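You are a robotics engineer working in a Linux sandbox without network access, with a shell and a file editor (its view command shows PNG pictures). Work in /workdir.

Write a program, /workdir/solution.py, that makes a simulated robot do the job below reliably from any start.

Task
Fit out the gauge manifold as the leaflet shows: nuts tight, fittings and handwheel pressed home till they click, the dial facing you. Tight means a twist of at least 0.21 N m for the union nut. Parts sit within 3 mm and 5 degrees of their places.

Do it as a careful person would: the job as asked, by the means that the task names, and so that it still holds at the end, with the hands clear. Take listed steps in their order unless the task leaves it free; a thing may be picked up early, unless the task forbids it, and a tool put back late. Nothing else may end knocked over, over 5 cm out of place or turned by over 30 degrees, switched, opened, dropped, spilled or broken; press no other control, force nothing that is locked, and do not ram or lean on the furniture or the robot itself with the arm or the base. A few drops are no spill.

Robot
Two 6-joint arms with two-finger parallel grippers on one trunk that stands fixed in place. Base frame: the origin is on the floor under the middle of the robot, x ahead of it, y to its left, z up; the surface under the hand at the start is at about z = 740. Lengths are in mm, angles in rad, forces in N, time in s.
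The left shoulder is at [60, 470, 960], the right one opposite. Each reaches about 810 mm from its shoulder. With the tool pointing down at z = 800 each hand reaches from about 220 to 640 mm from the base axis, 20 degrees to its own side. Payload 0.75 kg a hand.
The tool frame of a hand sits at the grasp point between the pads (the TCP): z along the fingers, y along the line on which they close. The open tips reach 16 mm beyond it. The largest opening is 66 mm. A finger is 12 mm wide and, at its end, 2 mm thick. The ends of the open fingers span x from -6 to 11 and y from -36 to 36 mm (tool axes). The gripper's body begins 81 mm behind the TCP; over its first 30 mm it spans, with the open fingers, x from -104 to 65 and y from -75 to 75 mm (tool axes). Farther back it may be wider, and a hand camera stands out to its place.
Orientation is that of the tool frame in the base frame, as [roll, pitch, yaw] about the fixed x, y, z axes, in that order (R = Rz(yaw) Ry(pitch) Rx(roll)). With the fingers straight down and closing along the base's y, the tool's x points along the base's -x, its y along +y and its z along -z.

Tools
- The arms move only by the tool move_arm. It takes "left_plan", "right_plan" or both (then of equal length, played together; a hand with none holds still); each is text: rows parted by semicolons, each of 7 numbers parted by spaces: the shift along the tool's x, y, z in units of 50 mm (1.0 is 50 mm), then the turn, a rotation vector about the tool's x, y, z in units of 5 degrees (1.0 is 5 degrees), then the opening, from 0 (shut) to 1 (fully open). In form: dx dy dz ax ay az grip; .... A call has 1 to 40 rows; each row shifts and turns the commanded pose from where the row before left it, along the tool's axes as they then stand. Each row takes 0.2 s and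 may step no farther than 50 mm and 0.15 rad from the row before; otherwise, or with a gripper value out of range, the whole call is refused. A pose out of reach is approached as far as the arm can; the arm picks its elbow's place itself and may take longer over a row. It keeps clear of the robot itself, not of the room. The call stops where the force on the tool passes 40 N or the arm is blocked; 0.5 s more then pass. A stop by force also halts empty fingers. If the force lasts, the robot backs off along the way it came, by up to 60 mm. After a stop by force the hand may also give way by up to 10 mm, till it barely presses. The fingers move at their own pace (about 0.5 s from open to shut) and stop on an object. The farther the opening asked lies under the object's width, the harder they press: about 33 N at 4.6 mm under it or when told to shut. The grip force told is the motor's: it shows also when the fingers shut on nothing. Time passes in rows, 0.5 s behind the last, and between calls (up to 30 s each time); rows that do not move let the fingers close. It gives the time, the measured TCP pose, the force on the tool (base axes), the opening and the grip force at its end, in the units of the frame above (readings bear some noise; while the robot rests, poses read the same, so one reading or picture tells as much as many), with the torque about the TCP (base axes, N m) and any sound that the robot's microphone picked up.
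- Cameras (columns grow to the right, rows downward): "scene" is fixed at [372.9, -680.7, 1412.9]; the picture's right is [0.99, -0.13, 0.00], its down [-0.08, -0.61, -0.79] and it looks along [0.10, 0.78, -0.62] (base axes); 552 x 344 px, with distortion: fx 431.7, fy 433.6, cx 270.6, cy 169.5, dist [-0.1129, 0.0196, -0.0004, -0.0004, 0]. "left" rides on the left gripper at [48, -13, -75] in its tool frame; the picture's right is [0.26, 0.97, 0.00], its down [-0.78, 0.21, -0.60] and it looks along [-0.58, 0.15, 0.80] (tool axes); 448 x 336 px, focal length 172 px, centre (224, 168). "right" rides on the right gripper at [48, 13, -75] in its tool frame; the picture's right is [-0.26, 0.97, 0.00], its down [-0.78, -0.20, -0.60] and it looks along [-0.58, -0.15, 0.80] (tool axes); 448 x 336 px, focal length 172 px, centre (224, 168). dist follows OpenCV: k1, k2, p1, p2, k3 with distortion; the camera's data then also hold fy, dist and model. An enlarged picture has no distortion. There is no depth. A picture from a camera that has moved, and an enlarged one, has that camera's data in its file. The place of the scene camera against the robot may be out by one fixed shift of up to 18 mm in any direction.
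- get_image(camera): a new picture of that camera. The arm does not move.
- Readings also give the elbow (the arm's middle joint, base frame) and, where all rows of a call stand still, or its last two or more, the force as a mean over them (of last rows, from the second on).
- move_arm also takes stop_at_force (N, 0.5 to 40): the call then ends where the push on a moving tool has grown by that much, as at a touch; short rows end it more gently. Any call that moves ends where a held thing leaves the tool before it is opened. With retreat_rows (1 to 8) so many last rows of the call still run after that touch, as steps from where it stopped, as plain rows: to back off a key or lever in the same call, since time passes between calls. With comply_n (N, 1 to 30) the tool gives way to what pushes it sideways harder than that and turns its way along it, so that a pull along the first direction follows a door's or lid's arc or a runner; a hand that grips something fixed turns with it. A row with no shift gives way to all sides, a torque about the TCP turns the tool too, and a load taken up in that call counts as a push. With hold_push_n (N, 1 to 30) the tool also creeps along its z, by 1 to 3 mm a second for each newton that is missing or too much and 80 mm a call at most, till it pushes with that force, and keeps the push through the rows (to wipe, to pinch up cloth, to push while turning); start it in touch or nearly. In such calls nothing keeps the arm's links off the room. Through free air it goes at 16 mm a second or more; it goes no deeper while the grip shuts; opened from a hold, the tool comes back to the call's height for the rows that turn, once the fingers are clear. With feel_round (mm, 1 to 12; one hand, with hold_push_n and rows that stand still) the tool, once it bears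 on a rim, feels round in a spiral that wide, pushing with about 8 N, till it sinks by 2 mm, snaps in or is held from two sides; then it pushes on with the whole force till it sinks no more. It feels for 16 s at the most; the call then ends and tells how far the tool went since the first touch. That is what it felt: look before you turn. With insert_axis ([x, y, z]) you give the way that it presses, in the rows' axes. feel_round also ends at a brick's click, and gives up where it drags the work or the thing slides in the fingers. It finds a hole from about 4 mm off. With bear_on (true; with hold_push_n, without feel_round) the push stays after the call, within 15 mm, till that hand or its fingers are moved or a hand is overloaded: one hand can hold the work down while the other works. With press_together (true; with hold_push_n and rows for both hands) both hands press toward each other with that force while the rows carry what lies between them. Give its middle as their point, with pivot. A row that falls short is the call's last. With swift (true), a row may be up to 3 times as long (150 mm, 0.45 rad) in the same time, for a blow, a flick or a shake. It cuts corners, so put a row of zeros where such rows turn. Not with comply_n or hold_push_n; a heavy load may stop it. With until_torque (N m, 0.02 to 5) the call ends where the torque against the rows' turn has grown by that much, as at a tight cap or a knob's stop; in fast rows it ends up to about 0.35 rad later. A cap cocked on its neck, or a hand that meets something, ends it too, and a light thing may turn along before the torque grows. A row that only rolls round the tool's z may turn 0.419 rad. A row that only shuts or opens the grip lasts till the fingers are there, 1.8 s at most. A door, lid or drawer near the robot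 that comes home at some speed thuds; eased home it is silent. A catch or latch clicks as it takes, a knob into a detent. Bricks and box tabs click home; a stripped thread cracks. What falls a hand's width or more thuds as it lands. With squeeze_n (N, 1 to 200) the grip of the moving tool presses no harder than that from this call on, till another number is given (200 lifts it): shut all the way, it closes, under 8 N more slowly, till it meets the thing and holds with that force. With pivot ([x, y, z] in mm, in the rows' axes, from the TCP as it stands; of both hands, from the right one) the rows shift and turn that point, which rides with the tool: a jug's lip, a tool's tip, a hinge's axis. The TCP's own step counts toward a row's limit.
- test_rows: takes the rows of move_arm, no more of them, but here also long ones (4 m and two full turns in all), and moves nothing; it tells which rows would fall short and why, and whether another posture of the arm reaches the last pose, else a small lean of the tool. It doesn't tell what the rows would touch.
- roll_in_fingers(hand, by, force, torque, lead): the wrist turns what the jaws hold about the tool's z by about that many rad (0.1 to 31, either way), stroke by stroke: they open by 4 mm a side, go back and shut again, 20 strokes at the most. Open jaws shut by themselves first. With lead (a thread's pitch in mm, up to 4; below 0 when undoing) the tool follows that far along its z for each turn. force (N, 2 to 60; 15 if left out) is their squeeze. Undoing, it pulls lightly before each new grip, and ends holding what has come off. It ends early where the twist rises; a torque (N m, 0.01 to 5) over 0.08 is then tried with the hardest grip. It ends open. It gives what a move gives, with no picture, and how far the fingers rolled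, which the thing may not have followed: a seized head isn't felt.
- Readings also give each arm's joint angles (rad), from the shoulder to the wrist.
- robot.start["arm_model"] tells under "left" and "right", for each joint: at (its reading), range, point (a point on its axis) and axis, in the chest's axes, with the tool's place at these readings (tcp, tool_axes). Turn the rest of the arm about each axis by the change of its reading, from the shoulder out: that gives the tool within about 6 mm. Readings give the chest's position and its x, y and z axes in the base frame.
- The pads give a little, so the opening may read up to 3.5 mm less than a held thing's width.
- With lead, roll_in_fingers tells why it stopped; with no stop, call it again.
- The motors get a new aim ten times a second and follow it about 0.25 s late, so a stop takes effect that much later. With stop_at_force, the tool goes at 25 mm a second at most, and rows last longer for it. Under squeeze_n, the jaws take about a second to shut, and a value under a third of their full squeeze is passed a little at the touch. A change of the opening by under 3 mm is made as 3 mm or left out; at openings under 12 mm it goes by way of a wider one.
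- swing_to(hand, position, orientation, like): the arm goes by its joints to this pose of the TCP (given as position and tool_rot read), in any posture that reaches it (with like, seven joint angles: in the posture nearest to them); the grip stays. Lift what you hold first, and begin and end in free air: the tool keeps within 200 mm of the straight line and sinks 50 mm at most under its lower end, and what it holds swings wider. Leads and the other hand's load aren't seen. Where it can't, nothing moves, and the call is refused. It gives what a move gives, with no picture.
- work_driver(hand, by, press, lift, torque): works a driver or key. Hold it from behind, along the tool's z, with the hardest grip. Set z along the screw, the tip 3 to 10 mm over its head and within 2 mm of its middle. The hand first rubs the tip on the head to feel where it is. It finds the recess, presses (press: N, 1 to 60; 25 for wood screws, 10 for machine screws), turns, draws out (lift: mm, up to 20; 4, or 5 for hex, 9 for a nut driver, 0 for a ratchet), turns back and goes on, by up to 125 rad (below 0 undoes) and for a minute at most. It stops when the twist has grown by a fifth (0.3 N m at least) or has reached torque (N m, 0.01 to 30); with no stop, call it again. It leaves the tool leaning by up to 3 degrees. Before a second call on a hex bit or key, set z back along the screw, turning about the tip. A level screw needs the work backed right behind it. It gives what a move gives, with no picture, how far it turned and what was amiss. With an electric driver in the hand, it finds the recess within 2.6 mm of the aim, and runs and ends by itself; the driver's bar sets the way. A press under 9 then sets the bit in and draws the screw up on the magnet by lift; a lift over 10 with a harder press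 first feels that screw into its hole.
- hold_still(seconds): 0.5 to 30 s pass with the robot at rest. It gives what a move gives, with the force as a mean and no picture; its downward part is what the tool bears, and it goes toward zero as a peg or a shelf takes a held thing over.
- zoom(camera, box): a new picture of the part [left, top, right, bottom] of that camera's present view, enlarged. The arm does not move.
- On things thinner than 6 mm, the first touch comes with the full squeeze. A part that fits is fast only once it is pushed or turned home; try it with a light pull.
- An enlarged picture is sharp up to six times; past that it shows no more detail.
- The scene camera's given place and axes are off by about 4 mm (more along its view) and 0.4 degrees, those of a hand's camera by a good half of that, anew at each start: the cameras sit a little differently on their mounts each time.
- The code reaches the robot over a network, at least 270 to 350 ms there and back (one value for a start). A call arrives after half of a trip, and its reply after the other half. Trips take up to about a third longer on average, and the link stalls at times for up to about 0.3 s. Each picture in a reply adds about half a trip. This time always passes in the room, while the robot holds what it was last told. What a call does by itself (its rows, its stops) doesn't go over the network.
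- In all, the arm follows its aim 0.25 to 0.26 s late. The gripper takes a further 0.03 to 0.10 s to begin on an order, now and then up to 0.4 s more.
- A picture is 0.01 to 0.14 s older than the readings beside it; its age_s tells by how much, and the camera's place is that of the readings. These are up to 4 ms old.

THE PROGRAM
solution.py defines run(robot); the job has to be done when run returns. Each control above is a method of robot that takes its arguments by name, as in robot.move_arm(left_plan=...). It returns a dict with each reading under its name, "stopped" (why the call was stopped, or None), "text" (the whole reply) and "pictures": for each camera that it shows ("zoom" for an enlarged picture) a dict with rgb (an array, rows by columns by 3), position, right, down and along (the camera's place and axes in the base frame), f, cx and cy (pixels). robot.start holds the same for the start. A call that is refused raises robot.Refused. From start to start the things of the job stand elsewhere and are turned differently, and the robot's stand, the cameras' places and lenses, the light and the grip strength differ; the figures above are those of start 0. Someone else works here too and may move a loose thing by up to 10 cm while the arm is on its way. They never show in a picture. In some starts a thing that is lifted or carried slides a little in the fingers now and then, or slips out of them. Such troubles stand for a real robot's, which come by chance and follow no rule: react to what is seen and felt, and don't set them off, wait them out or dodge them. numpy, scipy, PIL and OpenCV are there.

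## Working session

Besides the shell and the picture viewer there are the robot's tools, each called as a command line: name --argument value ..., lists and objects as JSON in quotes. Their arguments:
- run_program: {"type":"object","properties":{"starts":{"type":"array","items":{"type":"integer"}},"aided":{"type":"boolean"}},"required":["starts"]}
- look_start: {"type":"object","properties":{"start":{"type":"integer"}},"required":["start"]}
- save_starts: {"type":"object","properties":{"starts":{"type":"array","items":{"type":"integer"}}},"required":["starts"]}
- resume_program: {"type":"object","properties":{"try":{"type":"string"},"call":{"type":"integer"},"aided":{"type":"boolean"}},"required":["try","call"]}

Start 0 reads:
t: 0.0
left_position: [387.2, 157.5, 975.8]
left_tool_rot: [3.133, -0.009, 3.14]
left_wrist_force: [0.6, -0.1, -0.1]
left_ft_torque: [0.03, 0.03, 0.0]
left_grip_width: 66.0
left_finger_force: 0.1
left_joint angles: [0.763, 0.349, 0.0, 1.375, 0.0, 1.429, 0.761]
left_elbow: [175.1, 360.1, 1222.1]
right_position: [314.9, -162.1, 1034.7]
right_tool_rot: [-3.133, -0.007, -3.14]
right_wrist_force: [-0.2, 0.4, 0.8]
right_ft_torque: [-0.03, 0.01, -0.02]
right_grip_width: 66.0
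right_finger_force: 0.0
right_joint angles: [0.88, 0.145, 0.0, 1.471, 0.0, 1.538, 0.876]
right_elbow: [125.0, -391.0, 1248.1]
chest position: [-0.0, 0.2, 960.0]
chest axes: [[1.0, 0.0, 0.0], [0.0, 1.0, 0.0], [0.0, 0.0, 1.0]]
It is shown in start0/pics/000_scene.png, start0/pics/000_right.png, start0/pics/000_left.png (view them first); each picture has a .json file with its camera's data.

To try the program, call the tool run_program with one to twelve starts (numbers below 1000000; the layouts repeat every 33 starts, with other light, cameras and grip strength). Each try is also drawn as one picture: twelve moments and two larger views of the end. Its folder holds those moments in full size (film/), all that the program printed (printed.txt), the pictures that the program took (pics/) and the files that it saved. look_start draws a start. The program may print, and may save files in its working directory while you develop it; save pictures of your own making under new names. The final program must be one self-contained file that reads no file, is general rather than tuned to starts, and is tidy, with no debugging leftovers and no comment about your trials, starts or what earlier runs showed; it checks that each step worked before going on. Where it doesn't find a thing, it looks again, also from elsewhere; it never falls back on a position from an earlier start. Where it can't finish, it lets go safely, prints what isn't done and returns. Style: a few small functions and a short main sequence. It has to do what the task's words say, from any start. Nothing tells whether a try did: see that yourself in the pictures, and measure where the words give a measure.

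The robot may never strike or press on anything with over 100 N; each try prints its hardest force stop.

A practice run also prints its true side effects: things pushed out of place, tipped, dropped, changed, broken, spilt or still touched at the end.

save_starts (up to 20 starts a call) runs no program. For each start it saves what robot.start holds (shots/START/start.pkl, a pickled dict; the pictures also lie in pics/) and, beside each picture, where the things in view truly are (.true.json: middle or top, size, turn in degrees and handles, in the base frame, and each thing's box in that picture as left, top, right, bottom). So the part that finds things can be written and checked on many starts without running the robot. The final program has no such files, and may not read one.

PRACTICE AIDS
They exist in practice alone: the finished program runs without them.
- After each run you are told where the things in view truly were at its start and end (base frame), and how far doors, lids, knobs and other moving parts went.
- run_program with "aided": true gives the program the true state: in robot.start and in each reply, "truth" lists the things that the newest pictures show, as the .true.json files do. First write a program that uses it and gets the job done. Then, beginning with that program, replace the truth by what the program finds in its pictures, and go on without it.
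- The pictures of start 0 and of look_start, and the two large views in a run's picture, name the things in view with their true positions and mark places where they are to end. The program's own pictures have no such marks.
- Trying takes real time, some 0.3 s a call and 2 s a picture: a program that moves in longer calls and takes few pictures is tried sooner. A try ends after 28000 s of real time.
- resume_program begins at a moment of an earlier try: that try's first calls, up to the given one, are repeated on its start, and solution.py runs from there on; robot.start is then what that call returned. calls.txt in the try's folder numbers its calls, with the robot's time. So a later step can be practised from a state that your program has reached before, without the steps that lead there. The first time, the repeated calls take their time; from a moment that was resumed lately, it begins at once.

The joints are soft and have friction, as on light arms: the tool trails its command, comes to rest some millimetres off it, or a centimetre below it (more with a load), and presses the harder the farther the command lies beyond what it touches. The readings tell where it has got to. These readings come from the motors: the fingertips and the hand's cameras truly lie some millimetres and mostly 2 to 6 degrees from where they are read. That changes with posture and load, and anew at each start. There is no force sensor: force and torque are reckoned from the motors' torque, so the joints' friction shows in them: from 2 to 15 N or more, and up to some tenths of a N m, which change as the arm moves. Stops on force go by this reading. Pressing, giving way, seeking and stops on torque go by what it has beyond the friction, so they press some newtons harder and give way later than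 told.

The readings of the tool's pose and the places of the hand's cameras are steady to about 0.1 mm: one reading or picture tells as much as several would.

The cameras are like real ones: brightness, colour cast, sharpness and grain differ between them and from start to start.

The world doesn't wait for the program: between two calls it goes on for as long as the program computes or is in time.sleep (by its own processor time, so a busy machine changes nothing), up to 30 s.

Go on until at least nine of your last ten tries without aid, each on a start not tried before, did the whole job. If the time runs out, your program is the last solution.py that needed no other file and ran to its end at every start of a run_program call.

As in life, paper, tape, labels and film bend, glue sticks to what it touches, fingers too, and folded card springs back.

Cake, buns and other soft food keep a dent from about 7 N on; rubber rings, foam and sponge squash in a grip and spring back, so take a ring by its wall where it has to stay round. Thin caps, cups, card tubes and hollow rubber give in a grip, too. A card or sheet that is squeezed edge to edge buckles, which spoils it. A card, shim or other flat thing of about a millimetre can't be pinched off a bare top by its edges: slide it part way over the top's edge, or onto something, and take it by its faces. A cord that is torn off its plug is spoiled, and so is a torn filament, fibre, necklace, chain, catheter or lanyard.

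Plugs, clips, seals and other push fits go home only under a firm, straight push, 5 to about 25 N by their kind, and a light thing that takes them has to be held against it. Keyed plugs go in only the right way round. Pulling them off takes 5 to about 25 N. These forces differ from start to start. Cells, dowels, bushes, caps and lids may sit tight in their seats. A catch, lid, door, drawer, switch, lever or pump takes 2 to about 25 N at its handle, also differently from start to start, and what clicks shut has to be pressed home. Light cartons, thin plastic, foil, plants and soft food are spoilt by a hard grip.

```bash
cd /workdir; ls -laR . | head -50; cat start0/pics/*.json; nproc; free -g; python3 -V; pip list 2>/dev/null
```

```text
.:
total 16
drwxr-xr-x  4 agent agent 4096 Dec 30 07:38 .
drwxr-xr-x 22 root  root  4096 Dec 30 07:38 ..
drwxr-xr-x  2 agent agent 4096 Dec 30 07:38 pics
drwxr-xr-x  3 agent agent 4096 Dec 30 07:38 start0

./pics:
total 8
drwxr-xr-x 2 agent agent 4096 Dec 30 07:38 .
drwxr-xr-x 4 agent agent 4096 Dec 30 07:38 ..

./start0:
total 12
drwxr-xr-x 3 agent agent 4096 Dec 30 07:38 .
drwxr-xr-x 4 agent agent 4096 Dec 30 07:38 ..
drwxr-xr-x 2 agent agent 4096 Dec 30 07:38 pics

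./start0/pics:
total 744
drwxr-xr-x 2 agent agent   4096 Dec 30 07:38 .
drwxr-xr-x 3 agent agent   4096 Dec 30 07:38 ..
-rw-r--r-- 1 agent agent    196 Jan  1  1970 000_left.json
-rw-r--r-- 1 agent agent 233683 Jan  1  1970 000_left.png
-rw-r--r-- 1 agent agent    196 Jan  1  1970 000_right.json
-rw-r--r-- 1 agent agent 192998 Jan  1  1970 000_right.png
-rw-r--r-- 1 agent agent    275 Jan  1  1970 000_scene.json
-rw-r--r-- 1 agent agent 306061 Jan  1  1970 000_scene.png
{"position": [340.5, 145.6, 1051.1], "right": [-0.2558, 0.9667, 0.0107], "down": [0.7815, 0.2002, 0.5909], "along": [0.5691, 0.1596, -0.8066], "f": 171.6, "cx": 224.0, "cy": 168.0, "age_s": 0.122}{"position": [267.1, -149.2, 1108.7], "right": [0.2526, 0.9675, -0.0113], "down": [0.7818, -0.1972, 0.5915], "along": [0.57, -0.1583, -0.8063], "f": 171.6, "cx": 224.0, "cy": 168.0, "age_s": 0.13}{"position": [372.9, -680.7, 1412.9], "right": [0.9913, -0.1317, 0.0], "down": [-0.0815, -0.6133, -0.7857], "along": [0.1035, 0.7788, -0.6187], "f": 431.7, "cx": 270.6, "cy": 169.5, "fy": 433.6, "dist": [-0.1129, 0.0196, -0.0004, -0.0004, 0], "model": "radial", "age_s": 0.1}2
               total        used        free      shared  buff/cache   available
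Mem:               3           0           3           0           0           3
Swap:              0           0           0
Python 3.13.15
```

View /workdir/start0/pics/000_scene.png

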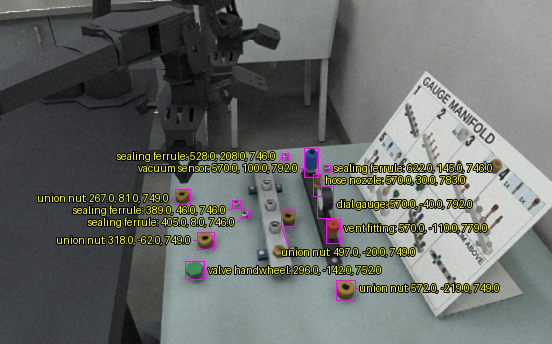

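View /workdir/start0/pics/000_right.png

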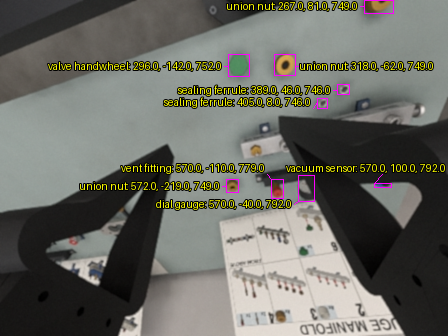

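View /workdir/start0/pics/000_left.png

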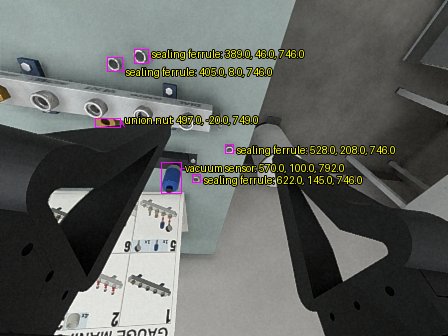

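save_starts --starts '[0,1,2,3,4,5,6,7,8,9,10,11,12,13,14,15,16,17,18,19]'

```text
shots/0: start.pkl, pics/000_scene.true.json, pics/000_right.true.json, pics/000_left.true.json
shots/1: start.pkl, pics/000_scene.true.json, pics/000_right.true.json, pics/000_left.true.json
shots/2: start.pkl, pics/000_scene.true.json, pics/000_right.true.json, pics/000_left.true.json
shots/3: start.pkl, pics/000_scene.true.json, pics/000_right.true.json, pics/000_left.true.json
shots/4: start.pkl, pics/000_scene.true.json, pics/000_right.true.json, pics/000_left.true.json
shots/5: start.pkl, pics/000_scene.true.json, pics/000_right.true.json, pics/000_left.true.json
shots/6: start.pkl, pics/000_scene.true.json, pics/000_right.true.json, pics/000_left.true.json
shots/7: start.pkl, pics/000_scene.true.json, pics/000_right.true.json, pics/000_left.true.json
shots/8: start.pkl, pics/000_scene.true.json, pics/000_right.true.json, pics/000_left.true.json
shots/9: start.pkl, pics/000_scene.true.json, pics/000_right.true.json, pics/000_left.true.json
shots/10: start.pkl, pics/000_scene.true.json, pics/000_right.true.json, pics/000_left.true.json
shots/11: start.pkl, pics/000_scene.true.json, pics/000_right.true.json, pics/000_left.true.json
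shots/12: start.pkl, pics/000_scene.true.json, pics/000_right.true.json, pics/000_left.true.json
shots/13: start.pkl, pics/000_scene.true.json, pics/000_right.true.json, pics/000_left.true.json
shots/14: start.pkl, pics/000_scene.true.json, pics/000_right.true.json, pics/000_left.true.json
shots/15: start.pkl, pics/000_scene.true.json, pics/000_right.true.json, pics/000_left.true.json
shots/16: start.pkl, pics/000_scene.true.json, pics/000_right.true.json, pics/000_left.true.json
shots/17: start.pkl, pics/000_scene.true.json, pics/000_right.true.json, pics/000_left.true.json
shots/18: start.pkl, pics/000_scene.true.json, pics/000_right.true.json, pics/000_left.true.json
shots/19: start.pkl, pics/000_scene.true.json, pics/000_right.true.json, pics/000_left.true.json
```

```bash
cd /workdir; cat > solution.py <<'E'
import numpy as np, pickle
from PIL import Image
def run(robot):
    print(robot.start.keys())
    print(robot.start['text'])
    print(robot.start['arm_model'])
    r=robot.zoom(camera='scene', box=[355,65,552,325])
    print(r.keys(), r['text'])
    for b in ([400,70,520,170],[370,130,480,240],[440,130,552,240],[400,200,520,320],[245,165,305,285],[290,140,360,270],[170,180,260,290]):
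        r=robot.zoom(camera='scene', box=b)
        print({k:v for k,v in r['pictures']['zoom'].items() if k!='rgb'}, r['pictures']['zoom']['rgb'].shape, r['t'])
E
```

```text
(no output)
```

run_program --starts '[0]' --aided true

```text
start 0: the program crashed; ended at 1 s after 2 calls; force stops 0; side effects: none; picture: runs/002_start0/film.png
truly, at the start (base frame, mm): sealing ferrule middle [389.0, 46.0, 746.0], turned 141.0 degrees; sealing ferrule middle [405.0, 8.0, 746.0], turned 50.0 degrees; sealing ferrule middle [622.0, 145.0, 746.0], turned -171.0 degrees; sealing ferrule middle [528.0, 208.0, 746.0], turned -154.0 degrees; union nut middle [318.0, -62.0, 749.0], turned 62.0 degrees; dial gauge middle [570.0, -40.0, 792.0], turned -90.0 degrees; union nut middle [572.0, -219.0, 749.0], turned 45.0 degrees; vacuum sensor middle [570.0, 100.0, 792.0], turned -90.0 degrees; union nut middle [497.0, -20.0, 749.0], turned 105.0 degrees; vent fitting middle [570.0, -110.0, 779.0], turned -90.0 degrees; union nut middle [267.0, 81.0, 749.0], turned -156.0 degrees; hose nozzle middle [570.0, 30.0, 783.0], turned -90.0 degrees; valve handwheel middle [296.0, -142.0, 752.0], turned 15.0 degrees
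truly, at the end (base frame, mm): sealing ferrule middle [389.0, 46.0, 746.0], turned 141.0 degrees; sealing ferrule middle [405.0, 8.0, 746.0], turned 50.0 degrees; sealing ferrule middle [622.0, 145.0, 746.0], turned -171.0 degrees; sealing ferrule middle [528.0, 208.0, 746.0], turned -154.0 degrees; union nut middle [318.0, -62.0, 749.0], turned 62.0 degrees; dial gauge middle [570.0, -40.0, 792.0], turned -90.0 degrees; union nut middle [572.0, -219.0, 749.0], turned 45.0 degrees; vacuum sensor middle [570.0, 100.0, 792.0], turned -90.0 degrees; union nut middle [497.0, -20.0, 749.0], turned 105.0 degrees; vent fitting middle [570.0, -110.0, 779.0], turned -90.0 degrees; union nut middle [267.0, 81.0, 749.0], turned -156.0 degrees; hose nozzle middle [570.0, 30.0, 783.0], turned -90.0 degrees; valve handwheel middle [296.0, -142.0, 752.0], turned 15.0 degrees
007, -3.14]
right_wrist_force: [-0.2, 0.4, 0.8]
right_ft_torque: [-0.03, 0.01, -0.02]
right_grip_width: 66.0
right_finger_force: 0.0
right_joint angles: [0.88, 0.145, 0.0, 1.471, 0.0, 1.538, 0.876]
right_elbow: [125.0, -391.0, 1248.1]
chest position: [-0.0, 0.2, 960.0]
chest axes: [[1.0, 0.0, 0.0], [0.0, 1.0, 0.0], [0.0, 0.0, 1.0]]
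{'left': {'at': [0.76271, 0.34889, 0.0, 1.37549, 0.0, 1.42977, 0.76096], 'range': [[-3.05433, 3.05433], [-1.81514, 1.22173], [0.0, 0.0], [0.03491, 3.10669], [-3.05433, 3.05433], [-1.8326, 2.19911], [-3.05433, 3.05433]], 'point': [[60.0, 470.0, -48.0], [60.0, 470.0, 0.0], [60.0, 470.0, 0.0], [174.6, 360.5, 261.6], [317.5, 223.9, 231.0], [388.9, 155.6, 215.7], [388.0, 156.6, 110.9]], 'axis': [[0.0, 0.0, -1.0], [0.6909, 0.7229, 0.0], [0.0, 0.0, 0.0], [0.6909, 0.7229, 0.0], [-0.7144, 0.6828, 0.153], [0.6909, 0.7229, 0.0], [0.0092, -0.0087, 0.9999]], 'slides': [False, False, False, False, False, False, False], 'tcp': [387.2, 157.4, 15.9], 'tool_axes': [[-1.0, 0.001, 0.0084], [0.0011, 1.0, 0.0087], [-0.0084, 0.0087, -0.9999]]}, 'right': {'at': [0.87912, 0.14556, 0.0, 1.47079, 0.0007, 1.53781, 0.87581], 'range': [[-3.05433, 3.05433], [-1.81514, 1.22173], [0.0, 0.0], [0.03491, 3.10669], [-3.05433, 3.05433], [-1.8326, 2.19911], [-3.05433, 3.05433]], 'point': [[60.0, -470.0, -48.1], [60.0, -470.0, 0.0], [60.0, -470.0, 0.0], [125.3, -391.1, 288.2], [252.8, -237.2, 279.1], [316.5, -160.3, 274.5], [315.6, -161.3, 169.8]], 'axis': [[0.0, 0.0, 1.0], [-0.7701, 0.6379, 0.0], [0.0, 0.0, 0.0], [-0.7701, 0.6379, 0.0], [0.6372, 0.7693, -0.0457], [-0.7701, 0.6379, 0.0006], [-0.0085, -0.0093, -0.9999]], 'slides': [False, False, False, False, False, False, False], 'tcp': [314.9, -162.2, 74.8], 'tool_axes': [[-1.0, -0.0025, 0.0078], [-0.0025, 1.0, -0.0093], [-0.0077, -0.0093, -0.9999]]}}
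dict_keys(['stopped', 'text', '1.26 times; it has an f, cx and cy of its own', 'truth', 'pictures']) 1.26 times; it has an f, cx and cy of its own
Traceback (most recent call last):
  File "solution.py", line 11, in run
    print({k:v for k,v in r['pictures']['zoom'].items() if k!='rgb'}, r['pictures']['zoom']['rgb'].shape, r['t'])
                                                                                                          ~^^^^^
KeyError: 't'
```

```bash
cd /workdir; ls -R runs | head -40; cat runs/002_start0/printed.txt | head -30; cat runs/002_start0/calls.txt; cat shots/0/pics/000_scene.true.json; cat runs/002_start0/pics/*zoom*.json
```

```text
runs:
002_start0

runs/002_start0:
calls.txt
film
film.png
pics
printed.txt
solution.py

runs/002_start0/film:
00_0s.png
01_0s.png
02_0s.png
03_0s.png
04_0s.png
05_0s.png
06_1s.png
07_1s.png
08_1s.png
09_1s.png
10_1s.png
11_1s.png

runs/002_start0/pics:
000_left.json
000_left.png
000_right.json
000_right.png
000_scene.json
000_scene.png
001_zoom.json
001_zoom.png
002_zoom.json
002_zoom.png
dict_keys(['stopped', 'text', 't', 'left_position', 'left_tool_rot', 'left_wrist_force', 'left_ft_torque', 'left_grip_width', 'left_finger_force', 'left_joint angles', 'left_elbow', 'right_position', 'right_tool_rot', 'right_wrist_force', 'right_ft_torque', 'right_grip_width', 'right_finger_force', 'right_joint angles', 'right_elbow', 'chest position', 'chest axes', 'truth', 'pictures', 'arm_model'])
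t: 0.0
left_position: [387.2, 157.5, 975.8]
left_tool_rot: [3.133, -0.009, 3.14]
left_wrist_force: [0.6, -0.1, -0.1]
left_ft_torque: [0.03, 0.03, 0.0]
left_grip_width: 66.0
left_finger_force: 0.1
left_joint angles: [0.763, 0.349, 0.0, 1.375, 0.0, 1.429, 0.761]
left_elbow: [175.1, 360.1, 1222.1]
right_position: [314.9, -162.1, 1034.7]
right_tool_rot: [-3.133, -0.007, -3.14]
right_wrist_force: [-0.2, 0.4, 0.8]
right_ft_torque: [-0.03, 0.01, -0.02]
right_grip_width: 66.0
right_finger_force: 0.0
right_joint angles: [0.88, 0.145, 0.0, 1.471, 0.0, 1.538, 0.876]
right_elbow: [125.0, -391.0, 1248.1]
chest position: [-0.0, 0.2, 960.0]
chest axes: [[1.0, 0.0, 0.0], [0.0, 1.0, 0.0], [0.0, 0.0, 1.0]]
{'left': {'at': [0.76271, 0.34889, 0.0, 1.37549, 0.0, 1.42977, 0.76096], 'range': [[-3.05433, 3.05433], [-1.81514, 1.22173], [0.0, 0.0], [0.03491, 3.10669], [-3.05433, 3.05433], [-1.8326, 2.19911], [-3.05433, 3.05433]], 'point': [[60.0, 470.0, -48.0], [60.0, 470.0, 0.0], [60.0, 470.0, 0.0], [174.6, 360.5, 261.6], [317.5, 223.9, 231.0], [388.9, 155.6, 215.7], [388.0, 156.6, 110.9]], 'axis': [[0.0, 0.0, -1.0], [0.6909, 0.7229, 0.0], [0.0, 0.0, 0.0], [0.6909, 0.7229, 0.0], [-0.7144, 0.6828, 0.153], [0.6909, 0.7229, 0.0], [0.0092, -0.0087, 0.9999]], 'slides': [False, False, False, False, False, False, False], 'tcp': [387.2, 157.4, 15.9], 'tool_axes': [[-1.0, 0.001, 0.0084], [0.0011, 1.0, 0.0087], [-0.0084, 0.0087, -0.9999]]}, 'right': {'at': [0.87912, 0.14556, 0.0, 1.47079, 0.0007, 1.53781, 0.87581], 'range': [[-3.05433, 3.05433], [-1.81514, 1.22173], [0.0, 0.0], [0.03491, 3.10669], [-3.05433, 3.05433], [-1.8326, 2.19911], [-3.05433, 3.05433]], 'point': [[60.0, -470.0, -48.1], [60.0, -470.0, 0.0], [60.0, -470.0, 0.0], [125.3, -391.1, 288.2], [252.8, -237.2, 279.1], [316.5, -160.3, 274.5], [315.6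, -161.3, 169.8]], 'axis': [[0.0, 0.0, 1.0], [-0.7701, 0.6379, 0.0], [0.0, 0.0, 0.0], [-0.7701, 0.6379, 0.0], [0.6372, 0.7693, -0.0457], [-0.7701, 0.6379, 0.0006], [-0.0085, -0.0093, -0.9999]], 'slides': [False, False, False, False, False, False, False], 'tcp': [314.9, -162.2, 74.8], 'tool_axes': [[-1.0, -0.0025, 0.0078], [-0.0025, 1.0, -0.0093], [-0.0077, -0.0093, -0.9999]]}}
dict_keys(['stopped', 'text', '1.26 times; it has an f, cx and cy of its own', 'truth', 'pictures']) 1.26 times; it has an f, cx and cy of its own
Traceback (most recent call last):
  File "solution.py", line 11, in run
    print({k:v for k,v in r['pictures']['zoom'].items() if k!='rgb'}, r['pictures']['zoom']['rgb'].shape, r['t'])
                                                                                                          ~^^^^^
1 0.2 s zoom
2 0.8 s zoom
{"time_s": 0.0, "things": [{"name": "sealing ferrule", "centre": [389.0, 46.0, 746.0], "size": [16.0, 16.0, 12.0], "yaw": 141.0, "tilt": 0, "foot_top_z": [740.0, 752.0], "box": [232, 200, 240, 208]}, {"name": "sealing ferrule", "centre": [405.0, 8.0, 746.0], "size": [16.0, 16.0, 12.0], "yaw": 50.0, "tilt": 0, "foot_top_z": [740.0, 752.0], "box": [241, 210, 248, 218]}, {"name": "sealing ferrule", "centre": [622.0, 145.0, 746.0], "size": [16.0, 16.0, 12.0], "yaw": -171.0, "tilt": 0, "foot_top_z": [740.0, 752.0], "box": [323, 165, 330, 172]}, {"name": "sealing ferrule", "centre": [528.0, 208.0, 746.0], "size": [16.0, 16.0, 12.0], "yaw": -154.0, "tilt": 0, "foot_top_z": [740.0, 752.0], "box": [282, 153, 288, 160]}, {"name": "union nut", "centre": [318.0, -62.0, 749.0], "size": [32.0, 32.0, 19.0], "yaw": 62.0, "tilt": 0, "foot_top_z": [740.0, 759.0], "box": [197, 232, 214, 249]}, {"name": "dial gauge", "centre": [570.0, -40.0, 792.0], "size":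 [49.0, 22.0, 96.0], "yaw": -90.0, "tilt": 0, "foot_top_z": [744.0, 840.0], "box": [317, 186, 333, 218]}, {"name": "union nut", "centre": [572.0, -219.0, 749.0], "size": [32.0, 32.0, 19.0], "yaw": 45.0, "tilt": 0, "foot_top_z": [740.0, 759.0], "box": [336, 280, 355, 300]}, {"name": "vacuum sensor", "centre": [570.0, 100.0, 792.0], "size": [30.0, 30.0, 96.0], "yaw": -90.0, "tilt": 0, "foot_top_z": [744.0, 840.0], "box": [304, 148, 318, 177]}, {"name": "union nut", "centre": [497.0, -20.0, 749.0], "size": [32.0, 32.0, 19.0], "yaw": 105.0, "tilt": 0, "foot_top_z": [740.0, 759.0], "box": [281, 210, 295, 226]}, {"name": "vent fitting", "centre": [570.0, -110.0, 779.0], "size": [25.0, 25.0, 70.0], "yaw": -90.0, "tilt": 0, "foot_top_z": [744.0, 814.0], "box": [326, 219, 340, 243]}, {"name": "union nut", "centre": [267.0, 81.0, 749.0], "size": [32.0, 32.0, 19.0], "yaw": -156.0, "tilt": 0, "foot_top_z": [740.0, 759.0], "box": [175, 189, 190, 204]}, {"name": "hose nozzle", "centre": [570.0, 30.0, 783.0], "size": [18.0, 18.0, 78.0], "yaw": -90.0, "tilt": 0, "foot_top_z": [744.0, 822.0], "box": [313, 174, 321, 196]}, {"name": "valve handwheel", "centre": [296.0, -142.0, 752.0], "size": [32.0, 32.0, 24.0], "yaw": 15.0, "tilt": 0, "foot_top_z": [740.0, 764.0], "box": [185, 261, 204, 279]}]}{"position": [372.9, -680.7, 1412.9], "right": [0.9913, -0.1317, 0.0], "down": [-0.0815, -0.6133, -0.7857], "along": [0.1035, 0.7788, -0.6187], "f": 542.9, "cx": 168.0, "cy": 138.3, "age_s": 0.109}{"position": [372.9, -680.7, 1412.9], "right": [0.9913, -0.1317, 0.0], "down": [-0.0815, -0.6133, -0.7857], "along": [0.1035, 0.7788, -0.6187], "f": 1436.2, "cx": -376.0, "cy": 344.4, "age_s": 0.1}
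```

```bash
cd /workdir; cat > solution.py <<'E'
import numpy as np, pickle
from PIL import Image
def run(robot):
    for b in ([400,70,490,160],[370,130,460,220],[430,130,520,220],[460,140,552,230],[390,190,480,280],[420,220,510,310],[245,165,335,255],[245,205,335,295],[280,140,360,220],[170,180,260,290]):
        r=robot.zoom(camera='scene', box=b)
        print({k:v for k,v in r['pictures']['zoom'].items() if k!='rgb'}, r['pictures']['zoom']['rgb'].shape)
    r=robot.zoom(camera='right', box=[215,200,365,336])
    r=robot.zoom(camera='left', box=[0,40,220,150])
    r=robot.zoom(camera='left', box=[50,180,200,336])
E
```

```text
(no output)
```

run_program --starts '[0]' --aided true

```text
start 0: the program ran to its end; ended at 7 s after 13 calls; force stops 0; side effects: none; picture: runs/003_start0/film.png
truly, at the start (base frame, mm): sealing ferrule middle [389.0, 46.0, 746.0], turned 141.0 degrees; sealing ferrule middle [405.0, 8.0, 746.0], turned 50.0 degrees; sealing ferrule middle [622.0, 145.0, 746.0], turned -171.0 degrees; sealing ferrule middle [528.0, 208.0, 746.0], turned -154.0 degrees; union nut middle [318.0, -62.0, 749.0], turned 62.0 degrees; dial gauge middle [570.0, -40.0, 792.0], turned -90.0 degrees; union nut middle [572.0, -219.0, 749.0], turned 45.0 degrees; vacuum sensor middle [570.0, 100.0, 792.0], turned -90.0 degrees; union nut middle [497.0, -20.0, 749.0], turned 105.0 degrees; vent fitting middle [570.0, -110.0, 779.0], turned -90.0 degrees; union nut middle [267.0, 81.0, 749.0], turned -156.0 degrees; hose nozzle middle [570.0, 30.0, 783.0], turned -90.0 degrees; valve handwheel middle [296.0, -142.0, 752.0], turned 15.0 degrees
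truly, at the end (base frame, mm): sealing ferrule middle [389.0, 46.0, 746.0], turned 141.0 degrees; sealing ferrule middle [405.0, 8.0, 746.0], turned 50.0 degrees; sealing ferrule middle [622.0, 145.0, 746.0], turned -171.0 degrees; sealing ferrule middle [528.0, 208.0, 746.0], turned -154.0 degrees; union nut middle [318.0, -62.0, 749.0], turned 62.0 degrees; dial gauge middle [570.0, -40.0, 792.0], turned -90.0 degrees; union nut middle [572.0, -219.0, 749.0], turned 45.0 degrees; vacuum sensor middle [570.0, 100.0, 792.0], turned -90.0 degrees; union nut middle [497.0, -20.0, 749.0], turned 105.0 degrees; vent fitting middle [570.0, -110.0, 779.0], turned -90.0 degrees; union nut middle [267.0, 81.0, 749.0], turned -156.0 degrees; hose nozzle middle [570.0, 30.0, 783.0], turned -90.0 degrees; valve handwheel middle [296.0, -142.0, 752.0], turned 15.0 degrees
{'position': array([ 372.9, -680.7, 1412.9]), 'right': array([ 0.9913, -0.1317,  0.    ]), 'down': array([-0.0815, -0.6133, -0.7857]), 'along': array([ 0.1035,  0.7788, -0.6187]), 'f': 1607.3, 'cx': -391.2, 'cy': 382.2, 'age_s': 0.109} (347, 552, 3)
{'position': array([ 372.9, -680.7, 1412.9]), 'right': array([ 0.9913, -0.1317,  0.    ]), 'down': array([-0.0815, -0.6133, -0.7857]), 'along': array([ 0.1035,  0.7788, -0.6187]), 'f': 1630.6, 'cx': -279.5, 'cy': 151.8, 'age_s': 0.1} (347, 552, 3)
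{'position': array([ 372.9, -680.7, 1412.9]), 'right': array([ 0.9913, -0.1317,  0.    ]), 'down': array([-0.0815, -0.6133, -0.7857]), 'along': array([ 0.1035,  0.7788, -0.6187]), 'f': 1602.6, 'cx': -507.2, 'cy': 151.8, 'age_s': 0.118} (347, 552, 3)
{'position': array([ 372.9, -680.7, 1412.9]), 'right': array([ 0.9913, -0.1317,  0.    ]), 'down': array([-0.0815, -0.6133, -0.7857]), 'along': array([ 0.1035,  0.7788, -0.6187]), 'f': 1584.6, 'cx': -568.7, 'cy': 112.9, 'age_s': 0.112} (347, 552, 3)
{'position': array([ 372.9, -680.7, 1412.9]), 'right': array([ 0.9913, -0.1317,  0.    ]), 'down': array([-0.0815, -0.6133, -0.7857]), 'along': array([ 0.1035,  0.7788, -0.6187]), 'f': 1601.1, 'cx': -350.2, 'cy': -76.5, 'age_s': 0.103} (347, 552, 3)
{'position': array([ 372.9, -680.7, 1412.9]), 'right': array([ 0.9913, -0.1317,  0.    ]), 'down': array([-0.0815, -0.6133, -0.7857]), 'along': array([ 0.1035,  0.7788, -0.6187]), 'f': 1559.7, 'cx': -452.8, 'cy': -184.8, 'age_s': 0.113} (347, 552, 3)
{'position': array([ 372.9, -680.7, 1412.9]), 'right': array([ 0.9913, -0.1317,  0.    ]), 'down': array([-0.0815, -0.6133, -0.7857]), 'along': array([ 0.1035,  0.7788, -0.6187]), 'f': 1657.8, 'cx': 200.7, 'cy': 17.3, 'age_s': 0.114} (347, 552, 3)
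{'position': array([ 372.9, -680.7, 1412.9]), 'right': array([ 0.9913, -0.1317,  0.    ]), 'down': array([-0.0815, -0.6133, -0.7857]), 'along': array([ 0.1035,  0.7788, -0.6187]), 'f': 1641.7, 'cx': 201.0, 'cy': -134.7, 'age_s': 0.102} (347, 552, 3)
{'position': array([ 372.9, -680.7, 1412.9]), 'right': array([ 0.9913, -0.1317,  0.    ]), 'down': array([-0.0815, -0.6133, -0.7857]), 'along': array([ 0.1035,  0.7788, -0.6187]), 'f': 1867.1, 'cx': 61.0, 'cy': 127.7, 'age_s': 0.112} (347, 552, 3)
{'position': array([ 372.9, -680.7, 1412.9]), 'right': array([ 0.9913, -0.1317,  0.    ]), 'down': array([-0.0815, -0.6133, -0.7857]), 'along': array([ 0.1035,  0.7788, -0.6187]), 'f': 1343.4, 'cx': 451.1, 'cy': -32.7, 'age_s': 0.126} (347, 552, 3)
```

```bash
cd /workdir; cat > mont.py <<'E'
import sys
from PIL import Image, ImageDraw
def mont(files,out,cols=2,scale=1.0,label=True):
    ims=[Image.open(f).convert('RGB') for f in files]
    ims=[i.resize((int(i.width*scale),int(i.height*scale)),Image.LANCZOS) for i in ims]
    w=max(i.width for i in ims);h=max(i.height for i in ims)
    rows=(len(ims)+cols-1)//cols
    M=Image.new('RGB',(w*cols,h*rows))
    for k,(i,f) in enumerate(zip(ims,files)):
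        if label: ImageDraw.Draw(i).text((3,3),'/'.join(f.split('/')[-3:]),fill=(255,255,0))
        M.paste(i,((k%cols)*w,(k//cols)*h))
    M.save(out)
if __name__=='__main__':
    mont(sys.argv[4:],sys.argv[1],int(sys.argv[2]),float(sys.argv[3]))
E
P=runs/003_start0/pics; python3 mont.py /tmp/a.png 2 1.5 $P/00[1-6]_zoom.png; python3 mont.py /tmp/b.png 2 1.5 $P/00[7-9]_zoom.png $P/01*_zoom.png
```

```text
(no output)
```

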